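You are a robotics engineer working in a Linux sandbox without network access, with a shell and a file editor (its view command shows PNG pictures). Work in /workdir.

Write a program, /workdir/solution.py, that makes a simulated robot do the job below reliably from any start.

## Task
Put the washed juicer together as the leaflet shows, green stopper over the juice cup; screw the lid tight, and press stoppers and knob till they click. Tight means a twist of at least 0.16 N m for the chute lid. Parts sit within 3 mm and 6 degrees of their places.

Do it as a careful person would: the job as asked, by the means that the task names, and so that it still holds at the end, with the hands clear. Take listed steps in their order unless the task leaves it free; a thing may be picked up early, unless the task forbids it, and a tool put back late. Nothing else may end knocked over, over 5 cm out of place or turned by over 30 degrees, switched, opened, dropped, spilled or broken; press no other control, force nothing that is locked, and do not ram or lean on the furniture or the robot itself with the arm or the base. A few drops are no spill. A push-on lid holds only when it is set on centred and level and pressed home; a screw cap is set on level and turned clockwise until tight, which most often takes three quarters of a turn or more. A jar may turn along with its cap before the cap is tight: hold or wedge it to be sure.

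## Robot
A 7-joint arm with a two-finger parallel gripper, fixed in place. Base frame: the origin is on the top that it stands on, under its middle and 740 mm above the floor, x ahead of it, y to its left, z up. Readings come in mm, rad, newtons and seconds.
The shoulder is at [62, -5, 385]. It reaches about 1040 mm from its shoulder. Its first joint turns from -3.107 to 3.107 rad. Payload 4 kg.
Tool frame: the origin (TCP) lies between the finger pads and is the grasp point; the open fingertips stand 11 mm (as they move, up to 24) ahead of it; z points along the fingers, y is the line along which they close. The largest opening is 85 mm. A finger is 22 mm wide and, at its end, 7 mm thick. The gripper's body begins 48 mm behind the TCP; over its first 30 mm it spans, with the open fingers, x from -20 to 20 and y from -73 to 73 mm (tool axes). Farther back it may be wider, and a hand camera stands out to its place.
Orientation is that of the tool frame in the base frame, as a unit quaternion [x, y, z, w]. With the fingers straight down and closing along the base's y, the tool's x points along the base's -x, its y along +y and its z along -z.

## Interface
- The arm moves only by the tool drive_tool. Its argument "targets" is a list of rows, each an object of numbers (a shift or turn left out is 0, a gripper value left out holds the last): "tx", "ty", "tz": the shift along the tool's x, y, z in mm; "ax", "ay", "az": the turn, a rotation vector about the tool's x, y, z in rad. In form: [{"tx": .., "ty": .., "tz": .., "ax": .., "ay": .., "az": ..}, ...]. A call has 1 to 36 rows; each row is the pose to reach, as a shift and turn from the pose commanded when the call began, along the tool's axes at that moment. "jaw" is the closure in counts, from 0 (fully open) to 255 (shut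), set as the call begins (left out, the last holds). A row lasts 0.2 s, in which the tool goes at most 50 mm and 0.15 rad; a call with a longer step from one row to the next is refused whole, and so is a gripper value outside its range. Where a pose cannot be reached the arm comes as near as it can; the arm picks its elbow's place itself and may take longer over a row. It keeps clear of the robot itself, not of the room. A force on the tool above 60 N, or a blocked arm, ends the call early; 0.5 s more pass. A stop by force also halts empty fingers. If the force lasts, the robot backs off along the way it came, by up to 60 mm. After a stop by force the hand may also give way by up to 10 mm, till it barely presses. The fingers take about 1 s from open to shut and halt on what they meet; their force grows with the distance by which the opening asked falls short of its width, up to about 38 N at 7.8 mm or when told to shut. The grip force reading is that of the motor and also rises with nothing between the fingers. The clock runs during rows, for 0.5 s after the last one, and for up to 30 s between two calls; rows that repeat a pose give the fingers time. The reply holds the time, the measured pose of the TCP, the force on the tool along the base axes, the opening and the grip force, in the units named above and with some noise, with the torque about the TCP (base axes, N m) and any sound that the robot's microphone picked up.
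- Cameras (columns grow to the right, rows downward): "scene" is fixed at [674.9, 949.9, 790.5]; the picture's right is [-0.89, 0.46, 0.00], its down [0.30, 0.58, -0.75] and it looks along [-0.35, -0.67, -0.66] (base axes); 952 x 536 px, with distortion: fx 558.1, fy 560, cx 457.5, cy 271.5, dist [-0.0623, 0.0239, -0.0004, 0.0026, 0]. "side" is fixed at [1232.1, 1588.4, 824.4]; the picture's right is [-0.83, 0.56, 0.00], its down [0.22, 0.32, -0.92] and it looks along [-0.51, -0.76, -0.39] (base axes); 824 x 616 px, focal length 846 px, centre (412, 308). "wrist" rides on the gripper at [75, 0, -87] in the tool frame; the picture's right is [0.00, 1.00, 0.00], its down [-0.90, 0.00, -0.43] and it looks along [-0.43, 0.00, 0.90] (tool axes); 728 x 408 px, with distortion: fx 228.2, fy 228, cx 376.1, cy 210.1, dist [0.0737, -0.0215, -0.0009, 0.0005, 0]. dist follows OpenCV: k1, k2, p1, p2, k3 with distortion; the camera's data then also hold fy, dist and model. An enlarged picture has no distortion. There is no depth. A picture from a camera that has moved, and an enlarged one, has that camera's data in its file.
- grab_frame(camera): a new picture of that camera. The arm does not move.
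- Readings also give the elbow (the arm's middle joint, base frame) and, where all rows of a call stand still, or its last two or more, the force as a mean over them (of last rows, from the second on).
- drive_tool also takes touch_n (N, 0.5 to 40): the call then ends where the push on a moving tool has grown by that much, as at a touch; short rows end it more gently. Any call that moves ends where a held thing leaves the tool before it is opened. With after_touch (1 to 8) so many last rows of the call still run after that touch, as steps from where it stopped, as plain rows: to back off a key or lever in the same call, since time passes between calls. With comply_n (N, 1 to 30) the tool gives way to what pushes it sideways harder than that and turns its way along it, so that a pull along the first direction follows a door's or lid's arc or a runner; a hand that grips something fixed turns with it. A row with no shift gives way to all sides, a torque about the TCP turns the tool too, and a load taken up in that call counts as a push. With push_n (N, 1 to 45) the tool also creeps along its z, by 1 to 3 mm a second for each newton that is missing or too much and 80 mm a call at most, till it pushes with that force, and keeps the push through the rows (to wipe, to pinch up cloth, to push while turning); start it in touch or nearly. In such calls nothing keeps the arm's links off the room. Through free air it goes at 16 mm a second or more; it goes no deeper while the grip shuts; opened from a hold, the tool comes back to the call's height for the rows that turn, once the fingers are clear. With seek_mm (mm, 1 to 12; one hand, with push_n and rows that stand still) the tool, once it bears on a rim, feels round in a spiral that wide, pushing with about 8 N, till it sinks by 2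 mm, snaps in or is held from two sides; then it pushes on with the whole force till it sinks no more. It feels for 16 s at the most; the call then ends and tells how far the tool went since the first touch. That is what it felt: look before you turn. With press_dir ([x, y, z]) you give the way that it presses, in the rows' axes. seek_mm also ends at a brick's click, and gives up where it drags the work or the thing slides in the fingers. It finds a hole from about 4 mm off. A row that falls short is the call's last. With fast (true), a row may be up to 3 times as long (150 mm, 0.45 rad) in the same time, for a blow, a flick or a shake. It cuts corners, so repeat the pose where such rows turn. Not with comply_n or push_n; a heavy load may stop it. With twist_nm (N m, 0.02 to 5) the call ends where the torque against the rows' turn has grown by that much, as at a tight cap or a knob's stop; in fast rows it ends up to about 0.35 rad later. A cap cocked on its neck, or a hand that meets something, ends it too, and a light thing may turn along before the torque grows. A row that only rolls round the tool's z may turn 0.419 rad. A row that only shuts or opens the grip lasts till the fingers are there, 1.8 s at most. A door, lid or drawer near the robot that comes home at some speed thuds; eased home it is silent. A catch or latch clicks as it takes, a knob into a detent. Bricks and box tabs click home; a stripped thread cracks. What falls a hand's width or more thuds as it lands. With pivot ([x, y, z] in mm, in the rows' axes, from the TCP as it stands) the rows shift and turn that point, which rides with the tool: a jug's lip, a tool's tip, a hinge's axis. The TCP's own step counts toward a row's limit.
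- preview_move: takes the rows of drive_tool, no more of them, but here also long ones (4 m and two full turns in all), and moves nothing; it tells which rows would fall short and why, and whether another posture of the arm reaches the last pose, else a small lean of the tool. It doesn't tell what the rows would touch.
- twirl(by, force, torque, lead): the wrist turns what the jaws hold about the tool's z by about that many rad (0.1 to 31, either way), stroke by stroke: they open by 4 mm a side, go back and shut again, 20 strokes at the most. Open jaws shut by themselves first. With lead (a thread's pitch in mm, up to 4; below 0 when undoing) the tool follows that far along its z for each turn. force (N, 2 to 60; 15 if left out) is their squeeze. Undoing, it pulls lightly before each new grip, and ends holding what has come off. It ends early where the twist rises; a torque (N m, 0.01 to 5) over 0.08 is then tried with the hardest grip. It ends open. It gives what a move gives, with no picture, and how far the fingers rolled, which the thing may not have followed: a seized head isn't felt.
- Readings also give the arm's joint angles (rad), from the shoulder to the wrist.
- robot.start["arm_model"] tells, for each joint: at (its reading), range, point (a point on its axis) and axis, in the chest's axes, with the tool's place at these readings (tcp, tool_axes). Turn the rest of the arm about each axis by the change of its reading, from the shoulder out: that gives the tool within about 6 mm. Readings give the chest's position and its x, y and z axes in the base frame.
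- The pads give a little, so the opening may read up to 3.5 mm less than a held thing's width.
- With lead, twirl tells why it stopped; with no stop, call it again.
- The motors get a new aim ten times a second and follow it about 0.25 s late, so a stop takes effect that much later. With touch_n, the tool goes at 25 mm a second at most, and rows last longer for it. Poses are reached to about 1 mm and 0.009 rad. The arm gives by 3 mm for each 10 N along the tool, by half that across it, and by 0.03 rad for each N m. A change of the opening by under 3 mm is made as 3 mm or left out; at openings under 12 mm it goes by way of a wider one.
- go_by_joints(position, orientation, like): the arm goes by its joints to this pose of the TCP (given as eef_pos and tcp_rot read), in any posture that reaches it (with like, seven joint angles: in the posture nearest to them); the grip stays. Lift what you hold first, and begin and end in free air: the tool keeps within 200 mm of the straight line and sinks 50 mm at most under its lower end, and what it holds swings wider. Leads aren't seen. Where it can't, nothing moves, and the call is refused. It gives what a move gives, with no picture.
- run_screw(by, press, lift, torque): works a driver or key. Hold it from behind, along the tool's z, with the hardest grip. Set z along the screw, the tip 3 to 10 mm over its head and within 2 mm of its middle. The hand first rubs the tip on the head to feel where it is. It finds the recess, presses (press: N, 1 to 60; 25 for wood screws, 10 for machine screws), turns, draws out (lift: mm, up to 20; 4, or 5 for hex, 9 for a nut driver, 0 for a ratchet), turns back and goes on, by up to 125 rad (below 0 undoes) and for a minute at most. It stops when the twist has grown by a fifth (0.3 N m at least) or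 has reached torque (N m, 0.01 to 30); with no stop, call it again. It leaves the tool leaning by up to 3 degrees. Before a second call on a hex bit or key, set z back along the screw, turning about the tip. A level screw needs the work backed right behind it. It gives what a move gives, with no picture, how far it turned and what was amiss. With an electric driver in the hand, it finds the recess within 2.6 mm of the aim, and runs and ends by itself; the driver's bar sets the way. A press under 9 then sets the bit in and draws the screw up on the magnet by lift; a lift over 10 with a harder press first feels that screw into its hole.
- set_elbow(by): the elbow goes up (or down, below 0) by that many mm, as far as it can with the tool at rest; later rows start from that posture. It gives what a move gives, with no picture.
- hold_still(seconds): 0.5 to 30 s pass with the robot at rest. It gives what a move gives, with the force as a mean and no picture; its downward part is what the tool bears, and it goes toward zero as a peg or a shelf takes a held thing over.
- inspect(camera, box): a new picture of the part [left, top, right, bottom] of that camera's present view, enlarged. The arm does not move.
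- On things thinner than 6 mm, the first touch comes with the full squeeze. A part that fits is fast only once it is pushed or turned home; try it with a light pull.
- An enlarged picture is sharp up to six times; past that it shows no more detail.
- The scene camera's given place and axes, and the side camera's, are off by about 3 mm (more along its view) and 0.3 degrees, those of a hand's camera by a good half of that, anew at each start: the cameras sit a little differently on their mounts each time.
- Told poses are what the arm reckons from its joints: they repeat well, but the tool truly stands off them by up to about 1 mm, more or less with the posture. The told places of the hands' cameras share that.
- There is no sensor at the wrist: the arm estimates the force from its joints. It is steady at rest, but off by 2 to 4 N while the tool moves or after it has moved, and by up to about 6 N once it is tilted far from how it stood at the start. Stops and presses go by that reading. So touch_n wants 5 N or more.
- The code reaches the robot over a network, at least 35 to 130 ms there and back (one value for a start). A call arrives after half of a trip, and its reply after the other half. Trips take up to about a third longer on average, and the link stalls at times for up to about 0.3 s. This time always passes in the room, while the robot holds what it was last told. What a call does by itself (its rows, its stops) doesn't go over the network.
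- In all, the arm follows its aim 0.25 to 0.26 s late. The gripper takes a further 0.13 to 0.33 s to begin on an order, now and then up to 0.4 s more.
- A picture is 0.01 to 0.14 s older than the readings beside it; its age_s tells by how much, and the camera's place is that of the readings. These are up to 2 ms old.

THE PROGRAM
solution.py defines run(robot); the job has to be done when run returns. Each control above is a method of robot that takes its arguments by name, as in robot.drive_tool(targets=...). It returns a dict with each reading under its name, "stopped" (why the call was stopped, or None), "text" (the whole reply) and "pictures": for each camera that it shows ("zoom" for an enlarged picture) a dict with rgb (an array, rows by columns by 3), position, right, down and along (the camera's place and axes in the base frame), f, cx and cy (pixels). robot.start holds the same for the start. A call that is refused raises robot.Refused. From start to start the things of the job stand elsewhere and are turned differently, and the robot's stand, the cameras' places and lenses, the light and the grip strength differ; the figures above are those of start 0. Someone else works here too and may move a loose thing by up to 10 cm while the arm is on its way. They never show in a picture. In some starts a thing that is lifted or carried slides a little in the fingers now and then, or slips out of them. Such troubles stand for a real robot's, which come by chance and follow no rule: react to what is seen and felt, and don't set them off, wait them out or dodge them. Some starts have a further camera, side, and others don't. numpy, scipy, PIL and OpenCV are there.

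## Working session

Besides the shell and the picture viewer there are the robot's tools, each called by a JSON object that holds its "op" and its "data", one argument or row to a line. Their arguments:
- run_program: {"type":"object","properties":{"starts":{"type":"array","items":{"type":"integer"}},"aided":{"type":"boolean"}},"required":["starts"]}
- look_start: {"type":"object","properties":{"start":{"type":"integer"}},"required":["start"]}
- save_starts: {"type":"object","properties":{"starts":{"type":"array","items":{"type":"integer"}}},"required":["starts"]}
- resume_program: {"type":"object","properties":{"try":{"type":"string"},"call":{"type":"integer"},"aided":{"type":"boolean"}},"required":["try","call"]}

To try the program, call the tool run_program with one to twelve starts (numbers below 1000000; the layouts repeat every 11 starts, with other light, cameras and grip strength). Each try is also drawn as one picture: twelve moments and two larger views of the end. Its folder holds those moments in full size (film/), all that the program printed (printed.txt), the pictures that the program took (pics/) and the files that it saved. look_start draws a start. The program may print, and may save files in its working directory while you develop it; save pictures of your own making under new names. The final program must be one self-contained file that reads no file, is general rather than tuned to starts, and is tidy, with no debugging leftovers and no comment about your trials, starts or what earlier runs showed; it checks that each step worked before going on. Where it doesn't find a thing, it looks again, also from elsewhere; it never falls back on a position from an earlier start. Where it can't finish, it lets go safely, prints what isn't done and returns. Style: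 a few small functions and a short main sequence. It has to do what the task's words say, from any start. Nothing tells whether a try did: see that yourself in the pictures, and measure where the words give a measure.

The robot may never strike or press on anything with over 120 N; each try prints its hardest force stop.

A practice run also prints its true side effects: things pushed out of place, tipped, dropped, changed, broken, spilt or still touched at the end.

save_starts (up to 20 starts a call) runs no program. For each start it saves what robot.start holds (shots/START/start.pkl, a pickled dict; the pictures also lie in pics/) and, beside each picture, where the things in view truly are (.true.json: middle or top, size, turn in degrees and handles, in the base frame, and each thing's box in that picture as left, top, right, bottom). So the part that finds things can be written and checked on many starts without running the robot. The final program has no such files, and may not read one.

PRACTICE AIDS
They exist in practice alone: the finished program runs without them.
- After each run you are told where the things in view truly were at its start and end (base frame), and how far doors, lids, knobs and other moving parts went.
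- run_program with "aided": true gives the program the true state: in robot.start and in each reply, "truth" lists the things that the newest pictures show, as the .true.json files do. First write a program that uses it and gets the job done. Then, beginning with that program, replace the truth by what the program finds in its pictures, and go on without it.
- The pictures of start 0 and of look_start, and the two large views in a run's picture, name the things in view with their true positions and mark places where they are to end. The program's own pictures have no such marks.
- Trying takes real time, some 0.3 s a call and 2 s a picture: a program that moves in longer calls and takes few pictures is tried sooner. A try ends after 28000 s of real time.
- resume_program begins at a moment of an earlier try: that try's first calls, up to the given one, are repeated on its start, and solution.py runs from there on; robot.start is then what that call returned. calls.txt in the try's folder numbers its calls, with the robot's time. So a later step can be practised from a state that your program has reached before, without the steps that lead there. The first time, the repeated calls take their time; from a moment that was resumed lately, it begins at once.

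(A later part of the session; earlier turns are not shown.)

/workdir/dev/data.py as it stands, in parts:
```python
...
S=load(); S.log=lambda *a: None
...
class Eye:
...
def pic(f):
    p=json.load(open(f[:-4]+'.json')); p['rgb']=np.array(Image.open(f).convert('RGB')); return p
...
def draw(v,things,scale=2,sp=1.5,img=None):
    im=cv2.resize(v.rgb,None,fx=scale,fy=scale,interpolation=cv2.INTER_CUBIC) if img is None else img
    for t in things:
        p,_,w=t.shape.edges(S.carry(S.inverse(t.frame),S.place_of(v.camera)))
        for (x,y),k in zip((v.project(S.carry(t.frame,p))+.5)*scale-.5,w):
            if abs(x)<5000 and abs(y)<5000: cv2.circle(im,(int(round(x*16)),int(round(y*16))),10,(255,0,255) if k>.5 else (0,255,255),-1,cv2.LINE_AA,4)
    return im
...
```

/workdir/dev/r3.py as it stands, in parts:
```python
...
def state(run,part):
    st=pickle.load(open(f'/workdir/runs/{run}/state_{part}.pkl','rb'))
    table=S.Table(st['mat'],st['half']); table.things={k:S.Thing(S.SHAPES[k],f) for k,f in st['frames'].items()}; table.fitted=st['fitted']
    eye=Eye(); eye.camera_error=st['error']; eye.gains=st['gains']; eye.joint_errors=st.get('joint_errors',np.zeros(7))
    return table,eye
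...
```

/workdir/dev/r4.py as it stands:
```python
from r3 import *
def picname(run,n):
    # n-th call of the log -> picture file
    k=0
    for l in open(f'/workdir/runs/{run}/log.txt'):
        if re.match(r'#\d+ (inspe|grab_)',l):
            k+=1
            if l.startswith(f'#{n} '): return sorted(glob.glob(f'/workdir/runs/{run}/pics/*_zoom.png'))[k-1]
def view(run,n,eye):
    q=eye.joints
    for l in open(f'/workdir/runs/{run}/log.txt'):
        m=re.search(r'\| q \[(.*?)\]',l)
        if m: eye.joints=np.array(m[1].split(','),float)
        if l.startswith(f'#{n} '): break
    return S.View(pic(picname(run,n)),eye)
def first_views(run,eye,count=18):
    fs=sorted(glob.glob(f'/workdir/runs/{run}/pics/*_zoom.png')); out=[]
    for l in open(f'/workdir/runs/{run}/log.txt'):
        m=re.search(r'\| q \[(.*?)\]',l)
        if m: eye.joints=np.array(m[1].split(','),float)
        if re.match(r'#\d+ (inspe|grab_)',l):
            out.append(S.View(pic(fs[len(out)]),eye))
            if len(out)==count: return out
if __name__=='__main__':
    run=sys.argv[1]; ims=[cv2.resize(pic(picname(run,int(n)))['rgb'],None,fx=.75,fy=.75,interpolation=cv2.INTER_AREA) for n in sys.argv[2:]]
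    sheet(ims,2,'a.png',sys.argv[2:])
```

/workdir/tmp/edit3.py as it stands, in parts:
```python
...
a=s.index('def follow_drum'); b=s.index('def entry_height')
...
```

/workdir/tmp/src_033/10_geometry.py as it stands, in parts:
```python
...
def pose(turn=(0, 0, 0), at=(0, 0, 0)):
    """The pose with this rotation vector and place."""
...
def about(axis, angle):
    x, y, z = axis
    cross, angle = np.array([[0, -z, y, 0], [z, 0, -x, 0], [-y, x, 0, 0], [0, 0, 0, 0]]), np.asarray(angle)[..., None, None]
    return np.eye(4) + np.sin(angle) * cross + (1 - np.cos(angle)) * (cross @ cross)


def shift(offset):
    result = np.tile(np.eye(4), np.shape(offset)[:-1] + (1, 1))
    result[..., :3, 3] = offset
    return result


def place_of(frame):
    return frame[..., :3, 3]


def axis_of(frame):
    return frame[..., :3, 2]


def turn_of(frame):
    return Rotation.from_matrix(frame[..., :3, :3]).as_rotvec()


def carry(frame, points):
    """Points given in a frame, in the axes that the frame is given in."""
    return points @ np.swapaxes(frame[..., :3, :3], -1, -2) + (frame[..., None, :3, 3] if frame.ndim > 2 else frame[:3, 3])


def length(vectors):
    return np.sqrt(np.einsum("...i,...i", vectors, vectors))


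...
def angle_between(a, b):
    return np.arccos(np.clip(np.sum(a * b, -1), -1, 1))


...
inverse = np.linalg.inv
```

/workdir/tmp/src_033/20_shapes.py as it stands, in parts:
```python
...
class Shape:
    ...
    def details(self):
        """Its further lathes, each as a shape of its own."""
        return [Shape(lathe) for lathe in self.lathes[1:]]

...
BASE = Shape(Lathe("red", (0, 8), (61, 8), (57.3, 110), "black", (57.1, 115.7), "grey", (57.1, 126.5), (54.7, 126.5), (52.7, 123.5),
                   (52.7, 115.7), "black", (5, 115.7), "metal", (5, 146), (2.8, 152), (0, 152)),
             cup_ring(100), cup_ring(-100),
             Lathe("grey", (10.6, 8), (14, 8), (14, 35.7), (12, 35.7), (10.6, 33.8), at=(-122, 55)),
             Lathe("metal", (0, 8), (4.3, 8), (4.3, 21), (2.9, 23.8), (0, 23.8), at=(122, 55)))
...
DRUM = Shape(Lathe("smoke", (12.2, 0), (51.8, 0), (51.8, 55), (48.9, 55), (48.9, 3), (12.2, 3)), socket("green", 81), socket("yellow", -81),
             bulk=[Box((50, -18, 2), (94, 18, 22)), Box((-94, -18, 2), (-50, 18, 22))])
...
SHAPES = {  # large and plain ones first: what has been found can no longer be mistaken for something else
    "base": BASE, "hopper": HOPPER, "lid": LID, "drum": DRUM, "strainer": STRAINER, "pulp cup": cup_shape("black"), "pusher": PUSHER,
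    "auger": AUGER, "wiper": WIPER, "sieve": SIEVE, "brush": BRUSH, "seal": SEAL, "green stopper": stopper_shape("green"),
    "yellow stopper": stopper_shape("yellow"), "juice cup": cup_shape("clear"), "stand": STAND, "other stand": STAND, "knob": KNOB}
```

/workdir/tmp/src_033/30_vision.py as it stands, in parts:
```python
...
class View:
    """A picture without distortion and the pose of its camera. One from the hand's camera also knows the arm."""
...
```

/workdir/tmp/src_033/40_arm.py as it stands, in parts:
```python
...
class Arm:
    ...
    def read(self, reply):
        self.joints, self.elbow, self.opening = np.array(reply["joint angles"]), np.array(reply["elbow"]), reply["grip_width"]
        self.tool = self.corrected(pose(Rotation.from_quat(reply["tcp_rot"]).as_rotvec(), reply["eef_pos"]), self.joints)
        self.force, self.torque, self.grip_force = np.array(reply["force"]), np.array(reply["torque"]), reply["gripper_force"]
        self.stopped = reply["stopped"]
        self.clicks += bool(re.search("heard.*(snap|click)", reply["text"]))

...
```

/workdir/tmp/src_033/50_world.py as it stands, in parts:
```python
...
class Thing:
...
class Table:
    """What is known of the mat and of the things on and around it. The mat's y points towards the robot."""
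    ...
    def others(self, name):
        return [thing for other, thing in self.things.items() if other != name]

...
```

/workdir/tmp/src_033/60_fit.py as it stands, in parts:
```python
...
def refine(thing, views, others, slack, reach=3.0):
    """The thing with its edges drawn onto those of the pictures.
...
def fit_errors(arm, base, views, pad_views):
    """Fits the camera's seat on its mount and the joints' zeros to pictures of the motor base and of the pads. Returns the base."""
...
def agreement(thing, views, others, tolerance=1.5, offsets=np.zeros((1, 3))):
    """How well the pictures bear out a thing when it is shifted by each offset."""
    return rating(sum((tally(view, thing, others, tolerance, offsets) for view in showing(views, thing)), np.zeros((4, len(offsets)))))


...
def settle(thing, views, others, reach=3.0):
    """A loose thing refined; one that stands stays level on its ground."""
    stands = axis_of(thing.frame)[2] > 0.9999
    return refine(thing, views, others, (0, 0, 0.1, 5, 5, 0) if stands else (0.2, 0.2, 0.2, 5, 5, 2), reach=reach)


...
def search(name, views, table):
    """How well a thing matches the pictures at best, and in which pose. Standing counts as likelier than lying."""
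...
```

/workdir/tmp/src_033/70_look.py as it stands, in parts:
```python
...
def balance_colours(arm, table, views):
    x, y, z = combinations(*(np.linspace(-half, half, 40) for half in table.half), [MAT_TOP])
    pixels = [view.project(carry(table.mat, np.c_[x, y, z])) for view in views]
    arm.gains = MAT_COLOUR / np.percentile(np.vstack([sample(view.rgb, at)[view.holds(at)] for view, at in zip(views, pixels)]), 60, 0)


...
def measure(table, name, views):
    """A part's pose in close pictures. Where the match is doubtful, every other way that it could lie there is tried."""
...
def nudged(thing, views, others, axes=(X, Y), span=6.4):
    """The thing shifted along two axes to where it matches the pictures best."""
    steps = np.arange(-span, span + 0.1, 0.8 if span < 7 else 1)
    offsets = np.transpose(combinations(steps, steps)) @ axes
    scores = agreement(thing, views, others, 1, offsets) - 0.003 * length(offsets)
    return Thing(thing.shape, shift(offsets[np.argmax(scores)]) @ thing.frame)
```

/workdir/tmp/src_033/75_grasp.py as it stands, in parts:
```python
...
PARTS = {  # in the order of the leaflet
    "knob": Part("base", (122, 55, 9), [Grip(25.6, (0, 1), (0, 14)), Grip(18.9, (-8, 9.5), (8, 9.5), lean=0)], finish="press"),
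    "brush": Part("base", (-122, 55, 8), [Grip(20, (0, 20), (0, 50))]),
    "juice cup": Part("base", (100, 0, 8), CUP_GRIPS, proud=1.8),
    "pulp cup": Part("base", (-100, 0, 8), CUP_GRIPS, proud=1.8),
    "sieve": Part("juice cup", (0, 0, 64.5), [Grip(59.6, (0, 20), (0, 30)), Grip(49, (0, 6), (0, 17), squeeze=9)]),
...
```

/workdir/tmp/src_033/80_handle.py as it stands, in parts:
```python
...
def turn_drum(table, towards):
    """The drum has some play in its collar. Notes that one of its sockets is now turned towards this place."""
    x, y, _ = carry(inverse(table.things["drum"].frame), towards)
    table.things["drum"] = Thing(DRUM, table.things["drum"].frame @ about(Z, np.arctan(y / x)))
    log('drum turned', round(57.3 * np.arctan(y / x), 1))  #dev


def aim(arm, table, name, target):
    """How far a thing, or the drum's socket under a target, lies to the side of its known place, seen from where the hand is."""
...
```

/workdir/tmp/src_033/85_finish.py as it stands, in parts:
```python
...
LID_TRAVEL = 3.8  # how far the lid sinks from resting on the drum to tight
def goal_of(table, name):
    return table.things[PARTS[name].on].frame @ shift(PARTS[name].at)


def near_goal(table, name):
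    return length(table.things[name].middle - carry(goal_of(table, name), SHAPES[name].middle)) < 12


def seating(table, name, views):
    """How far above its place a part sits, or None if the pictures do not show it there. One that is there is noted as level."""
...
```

View /workdir/runs/033_start121/film.png

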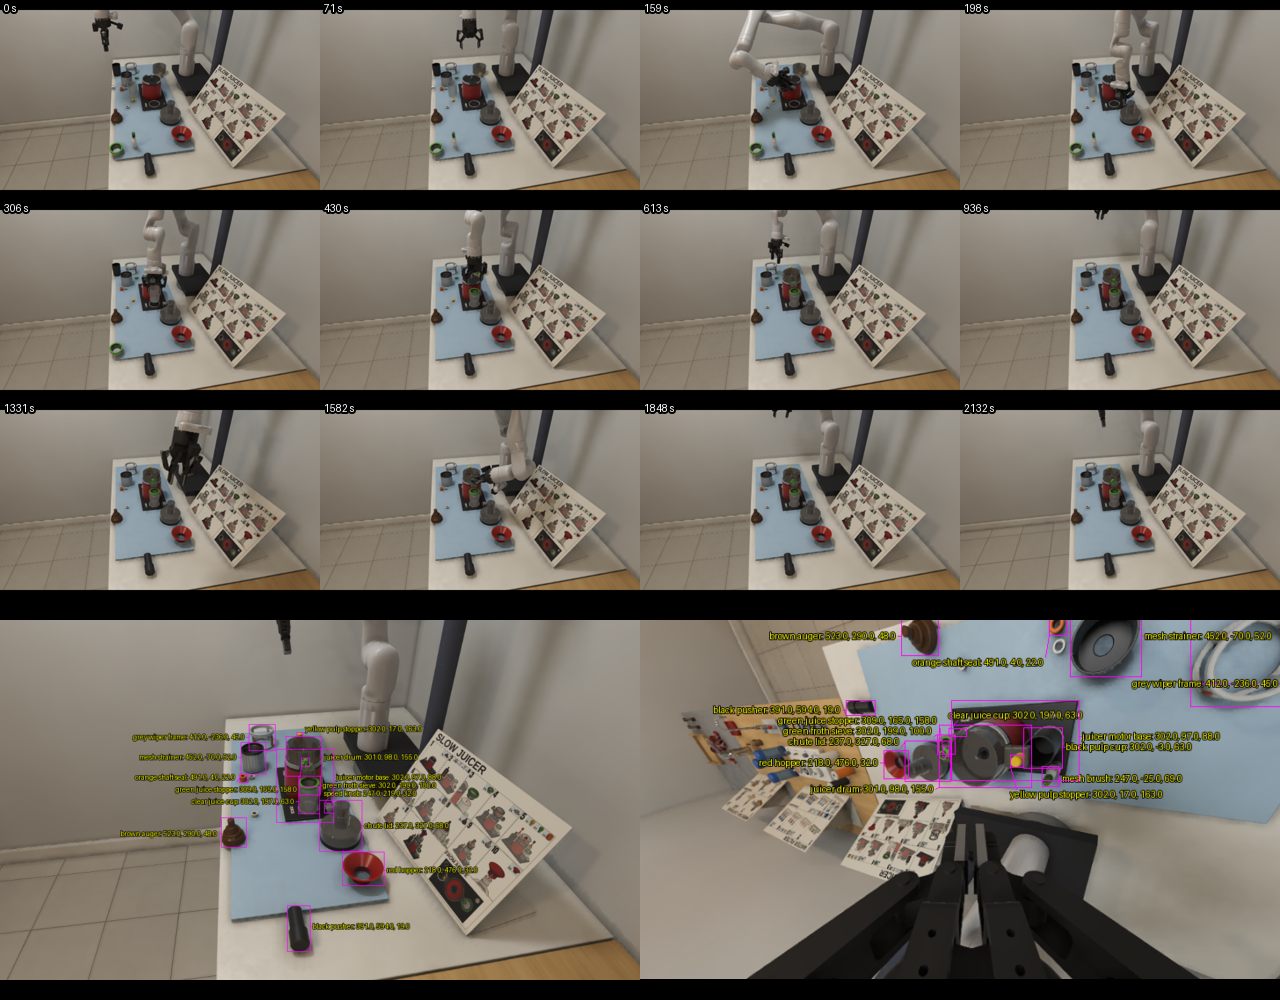

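```bash
cd /workdir && cat > tmp/sh.py <<'EOF'
import sys,glob,cv2,numpy as np
run=sys.argv[1]; calls=[l.split() for l in open(f'/workdir/runs/{run}/calls.txt') if l[0].isdigit()]
ins=[int(c[0]) for c in calls if c[3] in('inspect','grab_frame')]
fs=sorted(glob.glob(f'/workdir/runs/{run}/pics/*_zoom.png'))
print(len(ins),len(fs))
ims=[]
for n in sys.argv[2:]:
    im=cv2.imread(fs[ins.index(int(n))]); im=cv2.resize(im,(520,292),interpolation=cv2.INTER_AREA); cv2.putText(im,n,(5,22),0,.7,(0,255,255),2); ims.append(im)
while len(ims)%3: ims.append(ims[0]*0)
cv2.imwrite('/workdir/pics/a.png',np.vstack([np.hstack(ims[i:i+3]) for i in range(0,len(ims),3)]))
EOF
python3 tmp/sh.py 033_start121 297 303 307 308 316 318 321 342 344 347 348 355 358 359 367; cat runs/033_start121/printed.txt | head -5
```

```text
291 291
green stopper: it has not clicked
green stopper: it has moved
green stopper: it is not where I last saw it
green stopper: the fingers closed to 10.4 mm
green stopper: it has moved
```

View /workdir/pics/a.png

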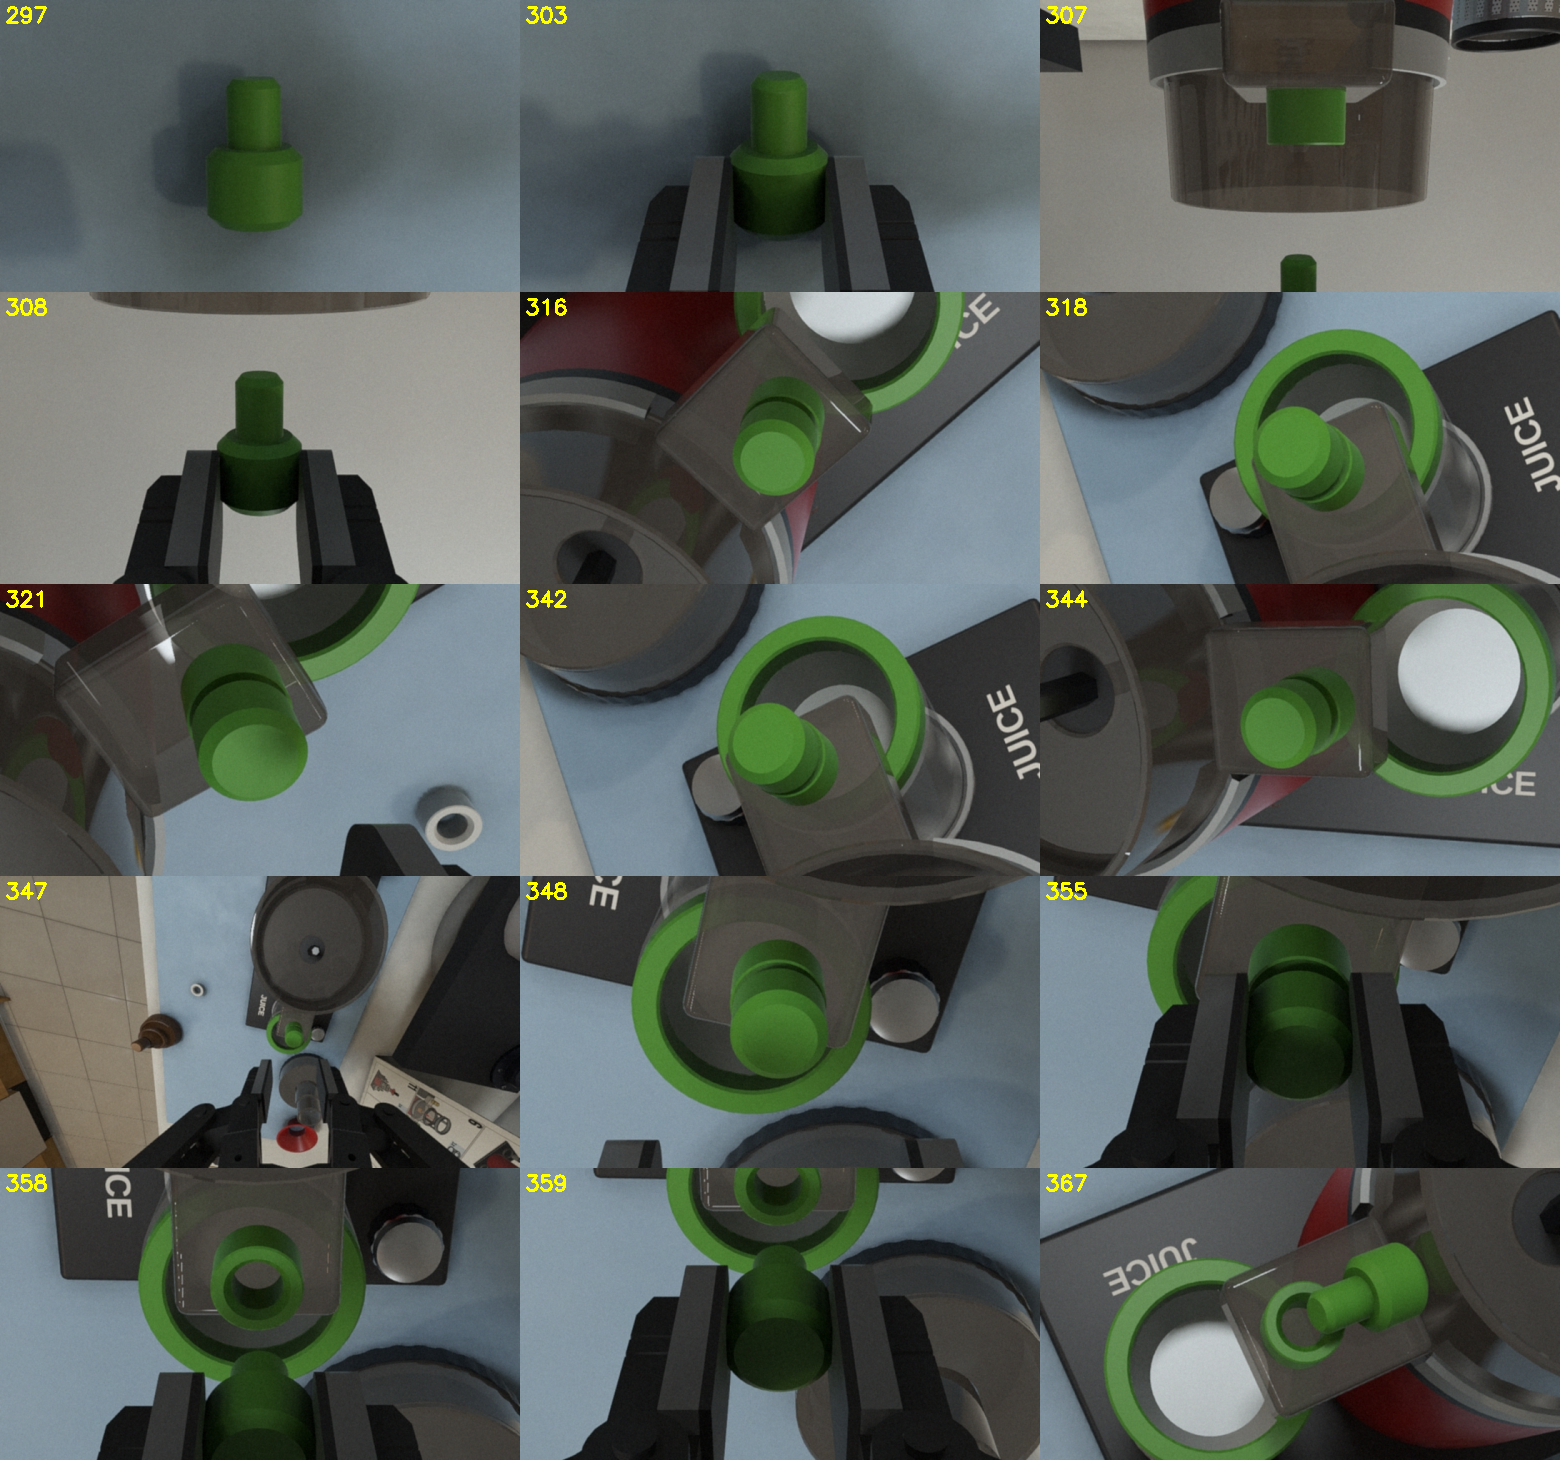

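```bash
cd /workdir && cat dev/r3.py | head -40; cat dev/data.py | head -40; cat runs/033_start121/pics/$(ls runs/033_start121/pics | grep json | sed -n 130p)
```

```text
from data import *
def state(run,part):
    st=pickle.load(open(f'/workdir/runs/{run}/state_{part}.pkl','rb'))
    table=S.Table(st['mat'],st['half']); table.things={k:S.Thing(S.SHAPES[k],f) for k,f in st['frames'].items()}; table.fitted=st['fitted']
    eye=Eye(); eye.camera_error=st['error']; eye.gains=st['gains']; eye.joint_errors=st.get('joint_errors',np.zeros(7))
    return table,eye
def joints(run,n):
    for l in open(f'/workdir/runs/{run}/log.txt'):
        if l.startswith(f'#{n} '): return np.array(re.search(r'\| q \[(.*?)\]',l)[1].split(','),float)
if __name__=='__main__':
    table,eye=state('022_start48','pulp cup'); q=joints('022_start48',224); T=S.tool_pose(q); print(T)
    C,R=S.hand_spheres(58.3); P=S.carry(T,C)
    for k,t in table.things.items():
        if k!='sieve':
            d=t.distance(P)-R; i=d.argmin()
            if d[i]<25: print(k,d[i].round(1),C[i],R[i],P[i])
    d=table.room_distance(P)-R; i=d.argmin(); print('room',d[i],C[i],P[i])
    print(S.place_of(S.joint_frames(q)[3:5]))
import sys,glob,json,pickle,re,numpy as np,cv2,importlib,os,types
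from PIL import Image
np.set_printoptions(suppress=True,precision=2,linewidth=200)
def load():
    m=types.ModuleType('S'); sys.modules['S']=m
    src=''.join(open(f).read() for f in sorted(glob.glob('/workdir/src/*.py')))
    open('/workdir/tmp/S_%d.py'%os.getuid(),'w').write(src)
    exec(compile(src,'/workdir/tmp/S_%d.py'%os.getuid(),'exec'),m.__dict__); return m
S=load(); S.log=lambda *a: None
KEY={'clear juice cup':'juice cup','black pulp cup':'pulp cup','green froth sieve':'sieve','juicer drum':'drum','orange shaft seal':'seal','grey wiper frame':'wiper','mesh strainer':'strainer','brown auger':'auger','red hopper':'hopper','black pusher':'pusher','mesh brush':'brush','green juice stopper':'green stopper','yellow pulp stopper':'yellow stopper','chute lid':'lid','speed knob':'knob','juicer motor base':'base'}
def truth(n):
    out={}
    for f in glob.glob(f'/workdir/shots/{n%11}/pics/*.true.json'):
        for t in json.load(open(f))['things']:
            if t['name'] in KEY: out[KEY[t['name']]]=t
    return out
class Eye:
    def __init__(s): s.camera_error=np.eye(4); s.opening=85.; s.gains=np.ones(3); s.joints=np.zeros(7); s.joint_errors=np.zeros(7)
    corrected=S.Arm.corrected
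def pic(f):
    p=json.load(open(f[:-4]+'.json')); p['rgb']=np.array(Image.open(f).convert('RGB')); return p
def views(run,eye=None,pat='*_zoom.png'):
    eye=eye or Eye()
    return [S.View(pic(f),eye) for f in sorted(glob.glob(f'{run}/pics/{pat}'))]
def survey(n):
    return views(f'/workdir/runs/007_start{n+11}')
def draw(v,things,scale=2,sp=1.5,img=None):
    im=cv2.resize(v.rgb,None,fx=scale,fy=scale,interpolation=cv2.INTER_CUBIC) if img is None else img
    for t in things:
        p,_,w=t.shape.edges(S.carry(S.inverse(t.frame),S.place_of(v.camera)))
        for (x,y),k in zip((v.project(S.carry(t.frame,p))+.5)*scale-.5,w):
            if abs(x)<5000 and abs(y)<5000: cv2.circle(im,(int(round(x*16)),int(round(y*16))),10,(255,0,255) if k>.5 else (0,255,255),-1,cv2.LINE_AA,4)
    return im
def crop(v,t,size=360,things=None,sp=3):
    c=v.project(t.middle); r=max(np.abs(v.project(S.carry(t.frame,t.shape.corners))-c).max()*1.15,10)
    k=size/2/r; M=np.array([[k,0,size/2-k*c[0]],[0,k,size/2-k*c[1]]])
    im=cv2.warpAffine(v.rgb,M,(size,size),flags=cv2.INTER_CUBIC)
    for u in things if things is not None else [t]:
        p,_,w=u.shape.edges(S.carry(S.inverse(u.frame),S.place_of(v.camera)))
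        for (x,y),q in zip(v.project(S.carry(u.frame,p))*k+M[:,2],w):
{"position": [456.3, -106.3, 500.9], "right": [-0.9805, 0.005, 0.1964], "down": [0.0463, 0.9773, 0.2065], "along": [-0.1909, 0.2115, -0.9586], "f": 649.1, "cx": 380.5, "cy": 340.7, "age_s": 0.027}
```

```bash
cd /workdir && export OMP_NUM_THREADS=1 OPENBLAS_NUM_THREADS=1 && cat > dev/w1.py <<'EOF'
from data import *
from S import *
run='033_start121'
calls=[l.split() for l in open(f'/workdir/runs/{run}/calls.txt') if l[0].isdigit()]
ins=[int(c[0]) for c in calls if c[3]=='inspect']; fs=sorted(glob.glob(f'/workdir/runs/{run}/pics/*_zoom.png'))
eye=Eye()
def V(n,op=85.):
    eye.opening=op; return S.View(pic(fs[ins.index(n)]),eye)
vs=[V(n) for n in ins[:18]]
bf=shift([302.4,97.2,12])@about(Z,np.pi/2)
table=Table(bf@shift([0,-50,-12]),np.array([450.,180])); S.balance_colours(eye,table,vs[:10])
base=settle(Thing(BASE,bf),vs[:10],[])
import types
# mount only
S.JOINT_SLACK=1e-6
base=S.fit_errors(eye,base,vs[:10]+vs[10::2],vs[11::2]); print(base.middle,place_of(eye.camera_error),turn_of(eye.camera_error)*1e3)
T=table.things; T['base']=base
for n in ['knob','brush','juice cup','pulp cup','sieve','drum','yellow stopper','green stopper']: T[n]=Thing(SHAPES[n],goal_of(table,n))
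S.log=print
if __name__=='__main__':
  for ns in [(316,318),(338,340),(342,344),(367,369)]:
    v=[V(n) for n in ns]; d=refine(T['drum'],v,table.others('drum'),(.05,.05,.05,3,3,3))
    off=inverse(T['drum'].frame)@d.frame; print(ns,'drum',place_of(off),turn_of(off)*57.3)
    keepT=dict(T)
    if ns[0]!=338:
        T['green stopper']=measure(table,'green stopper',v); g=T['green stopper']; print('  stopper',carry(inverse(keepT['drum'].frame),g.middle),axis_of(g.frame),agreement(g,v,table.others('green stopper')))
        print('  seating',seating(table,'green stopper',v))
    T.update(keepT)
  for n,op in [(348,32),(355,16),(358,16),(359,16)]:
    v=V(n,op); t=inverse(T['drum'].frame)@v.tool; print(n,place_of(t),axis_of(t),t[:3,1])
EOF
cd dev && timeout 300 python3 w1.py
```

```text
[301.95  97.83  88.  ] [-0.24 -1.02 -1.22] [-1.14  1.86  3.28]
(316, 318) drum [ 0.14  0.12 -1.54] [ 0.01  0.03 -1.39]
  stopper [81.  -1.4 36.3] [0. 0. 1.] [0.7]
drum turned -1.0
measured green stopper [0.66 0.62 0.66 0.66] [0.   0.01 0.28] [ 0.09  0.07 -0.  ] tilt 0.1
  seating 0.28297744794873836
(338, 340) drum [-1.41 -0.3  -1.53] [-0.07 -0.01  0.79]
(342, 344) drum [-1.22 -0.34 -1.68] [-0.58  0.05  0.85]
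  stopper [79.27  1.29 36.  ] [0. 0. 1.] [0.7]
drum turned 0.9
measured green stopper [0.49 0.57 0.51 0.66] [-1.84 -0.53 -2.18] [-0.3   0.07 -0.  ] tilt 0.3
  seating -2.1807591610987913
(367, 369) drum [ 0.36 -0.09 -0.64] [-0.49  0.38  0.42]
  stopper [76.36 -0.83 36.  ] [0. 0. 1.] [0.41]
drum turned -0.6
measured green stopper [0.16 0.3  0.17 0.33] [-2.85  0.98 -4.68] [-0.03 -0.14 -0.  ] tilt 0.1
  seating -4.680750023438918
348 [ 79.45   1.26 122.14] [-0.  0. -1.] [-0.25  0.97  0.  ]
355 [79.52  1.3  61.53] [ 0.01 -0.01 -1.  ] [-0.25  0.97 -0.01]
358 [ 82.09   2.14 100.3 ] [ 0.   -0.01 -1.  ] [-0.02  1.   -0.01]
359 [ 82.11   2.07 100.42] [ 0.   -0.01 -1.  ] [-0.02  1.   -0.01]
```

```bash
cd /workdir && export OMP_NUM_THREADS=1 OPENBLAS_NUM_THREADS=1 && cat > dev/w2.py <<'EOF'
from w1 import *
d0=T['drum']; loc=lambda p: carry(inverse(d0.frame),p)
v=[V(342),V(344)]; g=measure(table,'green stopper',v); T['green stopper']=g; turn_drum(table,g.middle); d1=T['drum']
print('stopper',loc(g.middle))
v355=V(355,16); T.pop('green stopper'); seen=refine(g,[v355],table.others('x'),(0,0,0,1.5,1.5,.5),reach=1.5); print('held',loc(seen.middle),'in tool',carry(inverse(v355.tool),seen.middle))
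free=refine(g,[v355],table.others('x'),(.1,.1,.1,1.5,1.5,1.5),reach=1.5); print('free held',loc(free.middle),(inverse(v355.tool)@free.frame)[:3,2:].T)
load=Thing(g.shape,inverse(v355.tool)@seen.frame)
for n in (358,359):
    vv=V(n,16); car=Thing(g.shape,vv.tool@load.frame); print(n,'carried',loc(car.middle))
    f=refine(car,[vv],[],(.1,.1,.1,1.5,1.5,1.5),reach=1.5); print('   seen',loc(f.middle),(inverse(vv.tool)@f.frame)[:3,2:].T,'tip',loc(place_of(f.frame)))
vv=V(358,16); car=Thing(g.shape,vv.tool@load.frame)
class A: 
    load=load; carried=car
    def picture(s,*a): return vv
goal=Thing(g.shape,goal_of(table,'green stopper')); print('goal',loc(goal.middle))
sh=aim(A(),table,'drum',goal); print('aimed at',loc(carry(sh,goal.middle)))
sock=Thing(DRUM.details[0],d1.frame); o=table.others('drum')+[car]
for dz in (0,-1.5):
    s2=refine(nudged(Thing(sock.shape,shift(Z*dz)@sock.frame),[vv],o),[vv],o,(0,0,0,1.5,1.5,.5),reach=2); print('socket',dz,loc(s2.middle),agreement(s2,[vv],o,.7))
cv2.imwrite('/workdir/pics/a.png',draw(vv,[Thing(sock.shape,sh@sock.frame),car],scale=1.5)[...,::-1])
EOF
cd dev && timeout 300 python3 w2.py
```

```text
[301.95  97.83  88.  ] [-0.24 -1.02 -1.22] [-1.14  1.86  3.28]
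drum turned 0.9
stopper [79.27  1.29 36.  ]
held [79.26  1.11 35.97] in tool [ 0.37  0.11 25.56]
free held [79.28  1.14 35.81] [[-0.01 -0.01 -1.  ]
 [ 0.55  0.3  39.22]]
358 carried [81.75  2.02 74.74]
   seen [81.75  1.93 74.73] [[-0.02 -0.   -1.  ]
 [ 0.6   0.05 39.06]] tip [81.54  1.84 61.23]
359 carried [81.78  1.95 74.86]
   seen [81.82  1.83 74.86] [[-0.01 -0.   -1.  ]
 [ 0.5   0.04 39.06]] tip [81.67  1.76 61.36]
goal [80.99  1.31 36.  ]
drum turned -0.0
aim drum [ 0.07 -1.8  -0.07]
aimed at [79.19  1.24 36.  ]
socket 0 [79.11  1.24 16.9 ] [0.58]
socket -1.5 [79.76  1.21 15.42] [0.57]
```

View /workdir/pics/a.png

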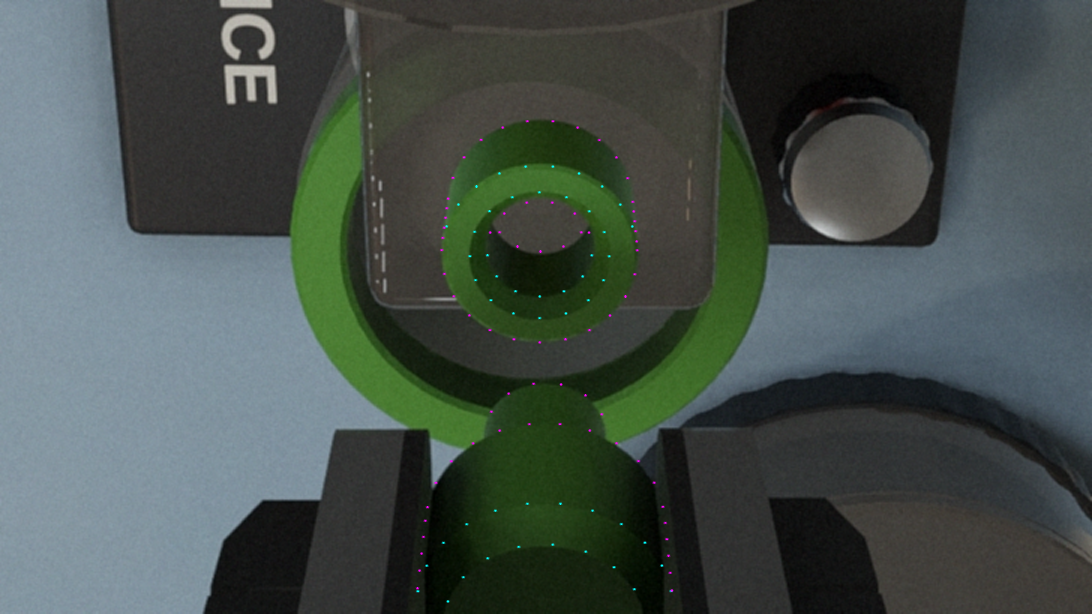

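```bash
cd /workdir && export OMP_NUM_THREADS=1 OPENBLAS_NUM_THREADS=1 && cat > dev/w3.py <<'EOF'
from w1 import *
S.log=lambda *a:None
def seating2(table, name, views):
    if not near_goal(table, name): return None
    if PARTS[name].finish == "bridge": turn_drum(table, table.things[name].middle)
    thing, goal, others = table.things[name], goal_of(table, name), table.others(name)
    spin = about(Z, turn_of(inverse(goal) @ thing.frame)[2] * (not thing.shape.round))
    guesses = [Thing(thing.shape, goal @ shift(Z * rise) @ spin) for rise in (0, -LID_TRAVEL, 4)] + [thing]
    fits = [refine(guess, views, others, (0.05, 0.05, 0.05, 3, 3, 3), reach=2.5) for guess in guesses]
    scores = [agreement(each, views, others, 0.7)[0] for each in fits]
    off = inverse(goal) @ fits[np.argmax(np.multiply(scores, (1.1, 1, 1, 0.88)))].frame
    x, y, z = carry(off, Z * thing.shape.height) - Z * thing.shape.height
    return np.round([x,y,z],1), not(np.hypot(x, y) > 4 or not -7 < z < PARTS[name].proud or angle_between(axis_of(off), Z) > 0.09)
T0=dict(T); e0=eye.camera_error; rng=np.random.default_rng(0)
for i in range(14):
    T.clear(); T.update(T0); eye.camera_error=e0@pose(rng.normal(0,.0007,3),rng.normal(0,[.2,.2,.4]))
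    d=shift(np.r_[rng.normal(0,.5,2),0])
    for k in T: T[k]=Thing(T[k].shape,d@T[k].frame)
    loc=lambda p: carry(inverse(T0['drum'].frame),p)
    v=[V(342),V(344)]; g=T['green stopper']=measure(table,'green stopper',v); K=dict(T)
    a=seating(table,'green stopper',v); T.update(K); b=seating2(table,'green stopper',v)
    T.pop('green stopper'); vv=V(358,16); car=Thing(g.shape,vv.tool@inverse(V(355,16).tool)@g.frame)
    class A:
        load=car; carried=car
        def picture(s,*a): return vv
    goal=Thing(g.shape,goal_of(table,'green stopper')); K=dict(T); sh=aim(A(),table,'drum',goal); T.update(K)
    o=table.others('drum')+[car]; k=Thing(DRUM.details[0],T['drum'].frame); n=nudged(k,[vv],o,(k.frame[:3,0]/4,k.frame[:3,1]),10); s2=refine(n,[vv],o,(0,0,0,1.5,1.5,.5),reach=2)
    print(loc(g.middle)[:2],'old',a if a is None else round(a,1),'new',b,'| aim',loc(carry(sh,goal.middle))[:2],'from nudged',loc(s2.middle)[:2])
EOF
cd dev && timeout 280 python3 w3.py
```

```text
[301.95  97.83  88.  ] [-0.24 -1.02 -1.22] [-1.14  1.86  3.28]
[79.31  1.35] old -2.3 new (array([-2.2, -0.5, -2.3]), True) | aim [83.45  1.32] from nudged [78.96  1.25]
[79.23  1.63] old 0.1 new (array([-1. , -0.4,  0.1]), True) | aim [78.79  1.07] from nudged [78.7   1.07]
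[79.21  1.13] old -2.3 new (array([-2.1, -0.4, -2.3]), True) | aim [79.28  1.41] from nudged [79.17  1.41]
[79.18  1.5 ] old 0.2 new (array([-1.6, -0.1,  0.2]), True) | aim [78.99  1.08] from nudged [78.88  1.08]
[79.39  1.37] old -2.7 new (array([-2.5, -0.1, -0.6]), True) | aim [83.52  1.4 ] from nudged [78.98  1.38]
[79.33  1.01] old -2.4 new (array([-3.1, -0.4, -2.4]), True) | aim [83.83  1.83] from nudged [79.3  1.6]
[79.25  1.51] old 2.8 new (array([-1.9, -0.1, -0.1]), True) | aim [79.    1.17] from nudged [78.86  1.17]
[79.27  1.52] old 0.1 new (array([-1.3, -0.1,  0.1]), True) | aim [79.01  1.2 ] from nudged [78.89  1.2 ]
[79.45  1.36] old None new (array([-0.3,  0.9,  3.6]), False) | aim [79.28  1.44] from nudged [79.15  1.45]
[79.1   1.48] old None new (array([-0.3,  1.2,  3.4]), False) | aim [83.43  0.86] from nudged [78.87  0.89]
[79.04  1.48] old None new (array([-0. ,  1.1,  3.4]), False) | aim [83.35  0.88] from nudged [78.82  0.93]
[79.1   0.99] old None new (array([-0.4,  1. ,  3.1]), False) | aim [79.21  1.77] from nudged [79.06  1.77]
[78.77  1.19] old -0.3 new (array([-1.8, -0.1, -0.3]), True) | aim [79.27  0.9 ] from nudged [79.2  0.9]
[79.58  1.58] old -0.5 new (array([-0.9, -0.4, -0.5]), True) | aim [82.96  1.41] from nudged [78.49  1.21]
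```

```bash
cd /workdir && python3 - <<'EOF'
import re,glob
n=0
for f in sorted(glob.glob('runs/0[23][0-9]_start*/log.txt')):
    if int(f.split('/')[1][:3])<28: continue
    for l in open(f):
        if l.startswith('measured'):
            s=[float(x) for x in re.findall(r'\[([^\]]*)\]',l)[0].split()]; n+=1
            if len(s)==4 and .88*s[3]>.95*max(1.1*s[0],s[1],s[2]): print(f.split('/')[1],l.strip())
print(n)
EOF
```

```text
028_start91 measured brush [0.46 0.46 0.39 0.55] [-1.49 -0.27 -1.58] [-0.08  0.68  0.  ] tilt 0.7
028_start93 measured brush [0.52 0.53 0.48 0.62] [-0.52 -0.53 -2.16] [0.12 0.16 0.  ] tilt 0.2
028_start96 measured brush [0.45 0.44 0.42 0.57] [-0.28 -0.18 -2.18] [0.07 0.09 0.  ] tilt 0.1
028_start96 measured brush [0.45 0.45 0.41 0.55] [-0.03  0.01 -1.95] [0.01 0.4  0.  ] tilt 0.4
029_start101 measured brush [0.46 0.46 0.4  0.55] [-0.42 -0.42 -1.41] [-0.03  0.41  0.  ] tilt 0.4
029_start102 measured brush [0.53 0.53 0.48 0.65] [-0.4  -0.31 -2.45] [-0.05  0.17  0.  ] tilt 0.2
029_start103 measured brush [0.47 0.48 0.46 0.57] [-0.6   0.52 -1.98] [0.07 0.16 0.  ] tilt 0.2
031_start112 measured brush [0.41 0.41 0.41 0.53] [-0.05 -0.03 -1.8 ] [ 0.09 -0.07  0.  ] tilt 0.1
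031_start113 measured brush [0.46 0.46 0.46 0.57] [ 0.04 -0.37 -1.92] [-0.02 -0.3  -0.  ] tilt 0.3
031_start118 measured brush [0.42 0.41 0.41 0.54] [-0.14  0.27 -2.2 ] [-0.2   0.12 -0.  ] tilt 0.2
031_start118 measured brush [0.44 0.44 0.4  0.53] [ 0.39 -0.16 -2.09] [-0.03  0.07 -0.  ] tilt 0.1
031_start119 measured brush [0.46 0.46 0.43 0.56] [-0.37 -0.29 -2.03] [ 0.2  -0.06 -0.  ] tilt 0.2
491
```

```bash
cd /workdir && export OMP_NUM_THREADS=1 OPENBLAS_NUM_THREADS=1 && cat > dev/w4.py <<'EOF'
from r4 import *
from S import *
rng=np.random.default_rng(1); order=list(PARTS); out=[]
for run in sys.argv[1:]:
    L=open(f'/workdir/runs/{run}/log.txt').read().split('\n'); part=None
    for i,l in enumerate(L):
        if l.startswith('====='): part=l[6:]
        if l.startswith('#') and ' inspe' in l: n=int(l[1:].split()[0])
        m=re.search(r'\| w (\S+)',l)
        if m: w=float(m[1])
        if not l.startswith('aim '): continue
        name=l[4:l.index('[')].strip(); press=name==part
        try: table,eye=state(run,part if press else (order[order.index(part)-1] if part!='knob' else 'survey'))
        except FileNotFoundError: continue
        eye.opening=w; v=view(run,n,eye); T=table.things; car=[]
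        if not press:
            if not L[i+1].startswith('#') or not L[i+2].startswith('kept load'): continue
            d=pickle.load(open(f'/workdir/runs/{run}/{L[i+2].split()[1]}.pkl','rb')); T.pop(part,None); car=[Thing(SHAPES[part],v.tool@d['load'])]
        known=T[name]; o=table.others(name)+car; sock=name=='drum' and 'stopper' in part
        if sock: known=Thing(DRUM.details['yellow' in part],known.frame)
        R=lambda t: refine(t,[v],o,(0,0,0,1.5,1.5,.5),reach=2).middle
        def both(k):
            if sock:
                old=nudged(k,[v],o,(k.frame[:3,0]/4,k.frame[:3,1]),10); a=k.frame[:3,0]; old=Thing(k.shape,shift(a*((k.middle-old.middle)@a))@old.frame)
                return R(old),R(nudged(k,[v],o,(k.frame[:3,0]/3,k.frame[:3,1]),10))
            return R(k),R(nudged(k,[v],o,span=3.2))
        a,b=both(known); e=[]
        for ang in rng.uniform(0,6.3)+np.arange(3)*2.09:
            c,d=both(Thing(known.shape,shift(2*np.array([np.cos(ang),np.sin(ang),0]))@known.frame)); e.append((length((c-b)[:2]),length((d-b)[:2])))
        e=np.array(e); print(run[9:],part,'|',name,'|',(a-known.middle)[:2],(b-known.middle)[:2],'|',round(length((a-b)[:2]),2),*e.max(0).round(2),flush=True)
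EOF
cd dev && (timeout 400 python3 w4.py 031_start110 031_start112 031_start113 031_start114 031_start115 > ../tmp/w4a.txt 2>&1 & timeout 400 python3 w4.py 031_start116 031_start117 031_start118 031_start119 031_start120 > ../tmp/w4b.txt 2>&1; wait); cd ..; python3 - <<'EOF'
import collections,numpy as np
D=collections.defaultdict(list)
for l in open('tmp/w4a.txt').read().split('\n')+open('tmp/w4b.txt').read().split('\n'):
    p=l.split('|')
    if len(p)<4: print(l); continue
    v=[float(x) for x in p[3].split()]; D[p[0][4:]+p[1]].append(v)
    if v[0]>.7 or v[2]>1.2: print(l)
for k,v in D.items(): v=np.array(v); print(f'{k:32s}',len(v),'old-new',v[:,0].max(),'perturbed old',np.median(v[:,1]),v[:,1].max(),'new',np.median(v[:,2]),v[:,2].max())
EOF
```

```text
110 knob | base | [-0.21  0.07] [-0.21  0.07] | 0.0 1.95 1.95
110 sieve | juice cup | [0.48 0.6 ] [0.64 0.57] | 0.17 2.93 3.01
110 yellow stopper | drum | [-0.48  0.26] [-0.31  2.12] | 1.86 3.58 0.83
110 green stopper | drum | [-1.07  0.36] [-1.03  3.38] | 3.02 5.1 1.67
110 strainer | drum | [0.15 0.25] [0.23 0.24] | 0.08 3.16 5.38
110 lid | drum | [-0.1   0.43] [-0.1   0.43] | 0.0 2.29 2.29
112 knob | base | [0.11 0.01] [0.11 0.01] | 0.0 1.83 2.0
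112 juice cup | base | [0.22 0.03] [0.22 0.03] | 0.0 2.1 2.1
112 sieve | juice cup | [-0.34 -0.37] [-0.34 -0.37] | 0.0 2.79 2.88
112 yellow stopper | drum | [ 0.52 -0.57] [ 1.83 -3.01] | 2.77 4.55 2.13
112 seal | base | [ 0.14 -0.25] [-0.54  0.26] | 0.85 1.18 0.83
112 auger | base | [ 0.02 -0.02] [ 0.02 -0.02] | 0.0 2.33 2.39
112 lid | drum | [-0.05  0.41] [-0.05  0.41] | 0.0 2.25 2.25
113 knob | base | [-0.14 -0.04] [-0.14 -0.04] | 0.0 1.88 1.88
113 pulp cup | base | [-0.22  0.23] [ 2.92 -1.86] | 3.77 4.17 3.99
113 sieve | juice cup | [-0.32  0.52] [-0.32  0.69] | 0.17 2.85 2.94
113 seal | base | [-0.21 -0.1 ] [-3.05 -1.68] | 3.26 4.63 3.19
113 strainer | drum | [-0.11 -0.26] [-0.65 -1.43] | 1.29 4.5 0.07
113 auger | base | [-0.03  0.06] [-0.03  0.06] | 0.0 2.45 2.97
113 lid | drum | [0.04 0.32] [0.04 0.32] | 0.0 2.04 2.04
114 knob | base | [ 0.03 -0.15] [ 0.03 -0.15] | 0.0 1.95 5.65
114 pulp cup | base | [0.63 0.24] [-2.42 -2.  ] | 3.79 4.27 5.77
114 sieve | juice cup | [0.07 0.19] [1.83 3.37] | 3.64 4.09 2.25
114 drum | base | [0.25 0.12] [0.25 0.12] | 0.0 1.26 1.26
114 yellow stopper | drum | [-0.33  0.7 ] [1.93 3.17] | 3.36 4.89 1.78
114 auger | base | [0.08 0.31] [0.08 0.31] | 0.0 2.28 2.28
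114 lid | drum | [0.26 0.26] [0.26 0.26] | 0.0 2.36 2.36
115 knob | base | [0.09 0.13] [0.09 0.13] | 0.0 1.65 1.63
115 brush | base | [0.17 0.58] [-1.35  2.62] | 2.54 2.95 2.5
115 juice cup | base | [0.24 0.46] [0.24 0.46] | 0.0 2.3 2.3
115 yellow stopper | drum | [-0.62  0.42] [-0.51  3.47] | 3.05 4.94 1.81
115 strainer | drum | [ 0.11 -0.35] [ 0.16 -0.35] | 0.06 2.42 3.16
115 auger | base | [0.08 0.23] [-0.43 -2.32] | 2.59 4.15 7.86
115 lid | drum | [ 0.06 -0.  ] [ 0.06 -0.  ] | 0.0 1.91 1.91

116 knob | base | [0.01 0.08] [0.01 0.08] | 0.0 2.02 1.69
116 brush | base | [-0.    0.14] [ 0.08 -0.16] | 0.3 1.03 3.97
116 juice cup | base | [ 0.06 -0.08] [ 0.06 -0.08] | 0.0 1.31 1.31
116 sieve | juice cup | [0.13 0.14] [0.13 0.14] | 0.0 2.24 2.81
116 drum | base | [0.17 0.3 ] [0.17 0.3 ] | 0.0 1.53 1.53
116 yellow stopper | drum | [-0.25  0.97] [2.04 2.28] | 2.63 4.0 1.33
116 auger | base | [ 0.45 -0.06] [ 0.51 -0.06] | 0.06 2.33 2.57
116 lid | drum | [-0.33 -0.1 ] [-0.33 -0.1 ] | 0.0 2.41 2.41
117 knob | base | [-0.13  0.3 ] [-0.13  0.3 ] | 0.0 1.83 1.83
117 brush | base | [0.1  0.32] [0.22 1.34] | 1.03 2.83 2.24
117 pulp cup | base | [-0.12  0.29] [-3.51 -2.44] | 4.36 5.38 4.29
117 sieve | juice cup | [0.25 0.37] [0.25 0.37] | 0.0 2.83 2.93
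117 yellow stopper | drum | [-0.79 -0.07] [-1.6  -2.65] | 2.7 4.36 1.93
117 strainer | drum | [-1.47 -0.11] [-3.69 -2.3 ] | 3.13 6.34 11.33
117 auger | base | [-0.11  0.03] [-0.11  0.03] | 0.0 2.61 2.61
117 lid | drum | [-0.41 -0.12] [-0.41 -0.12] | 0.0 3.05 3.05
118 knob | base | [-0.14 -0.01] [-0.14 -0.01] | 0.0 1.9 1.9
118 sieve | juice cup | [-0.2   0.22] [-0.2   0.22] | 0.0 2.78 2.81
118 yellow stopper | drum | [-0.66  0.36] [-0.16  2.09] | 1.8 3.34 0.49
118 auger | base | [-0.1  -0.06] [-0.1  -0.06] | 0.0 2.4 2.39
118 lid | drum | [-0.14 -0.22] [-0.14 -0.22] | 0.0 2.67 2.67
119 knob | base | [-0.01  0.06] [-0.01  0.06] | 0.0 1.79 2.5
119 brush | base | [ 0.29 -0.01] [-0.02  0.27] | 0.42 1.22 2.93
119 pulp cup | base | [0.31 0.2 ] [ 1.08 -4.04] | 4.3 4.55 5.32
119 sieve | juice cup | [0.04 0.52] [ 0.31 -2.17] | 2.7 2.97 2.95
119 yellow stopper | drum | [ 1.36 -0.59] [ 1.89 -1.78] | 1.3 3.12 1.25
119 auger | base | [0.09 0.06] [0.09 0.06] | 0.0 1.44 1.44
119 lid | drum | [ 0.   -0.17] [ 0.   -0.17] | 0.0 2.05 2.05
120 knob | base | [0.04 0.07] [0.04 0.07] | 0.0 1.78 2.27
120 sieve | juice cup | [0.09 0.36] [0.09 0.36] | 0.0 0.89 2.74
120 yellow stopper | drum | [-0.14  0.18] [1.41 2.68] | 2.94 4.42 1.65
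120 seal | base | [ 0.17 -0.24] [0.15 3.34] | 3.59 3.86 3.47
120 strainer | drum | [-1.24 -0.3 ] [-1.27 -0.34] | 0.05 3.13 4.58
120 auger | base | [ 0.17 -0.01] [ 0.17 -0.01] | 0.0 2.44 2.44
120 lid | drum | [0.14 0.23] [0.14 0.23] | 0.0 2.29 2.29

knob  base                       10 old-new 0.0 perturbed old 1.855 2.02 new 1.9249999999999998 5.65
knob  knob                       10 old-new 0.32 perturbed old 0.44999999999999996 3.11 new 0.095 0.14
brush  base                      13 old-new 2.54 perturbed old 0.43 2.95 new 0.11 3.97
juice cup  base                  10 old-new 0.0 perturbed old 0.735 2.3 new 0.735 2.3
pulp cup  base                   12 old-new 4.36 perturbed old 0.685 5.38 new 0.215 5.77
sieve  juice cup                 10 old-new 3.64 perturbed old 2.83 4.09 new 2.8449999999999998 3.01
drum  base                       10 old-new 0.06 perturbed old 1.205 2.39 new 0.055 1.53
yellow stopper  drum             10 old-new 3.36 perturbed old 4.18 4.94 new 1.49 2.13
yellow stopper  yellow stopper   10 old-new 0.05 perturbed old 0.15000000000000002 1.54 new 0.03 0.08
green stopper  drum              10 old-new 3.02 perturbed old 0.14500000000000002 5.1 new 0.025 1.67
green stopper  green stopper     11 old-new 0.13 perturbed old 0.14 2.87 new 0.03 0.06
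seal  base                       10 old-new 3.59 perturbed old 1.5699999999999998 4.63 new 0.41000000000000003 3.47
wiper  drum                      10 old-new 0.49 perturbed old 1.78 4.56 new 0.075 0.23
strainer  drum                   10 old-new 3.13 perturbed old 3.145 6.34 new 0.065 11.33
auger  base                      10 old-new 2.59 perturbed old 2.42 4.15 new 2.415 7.86
lid  drum                        10 old-new 0.0 perturbed old 2.29 3.05 new 2.29 3.05
hopper  lid                      11 old-new 0.14 perturbed old 0.33 1.27 new 0.07 0.12
pusher  hopper                   10 old-new 0.33 perturbed old 0.12 1.95 new 0.04 0.35
```

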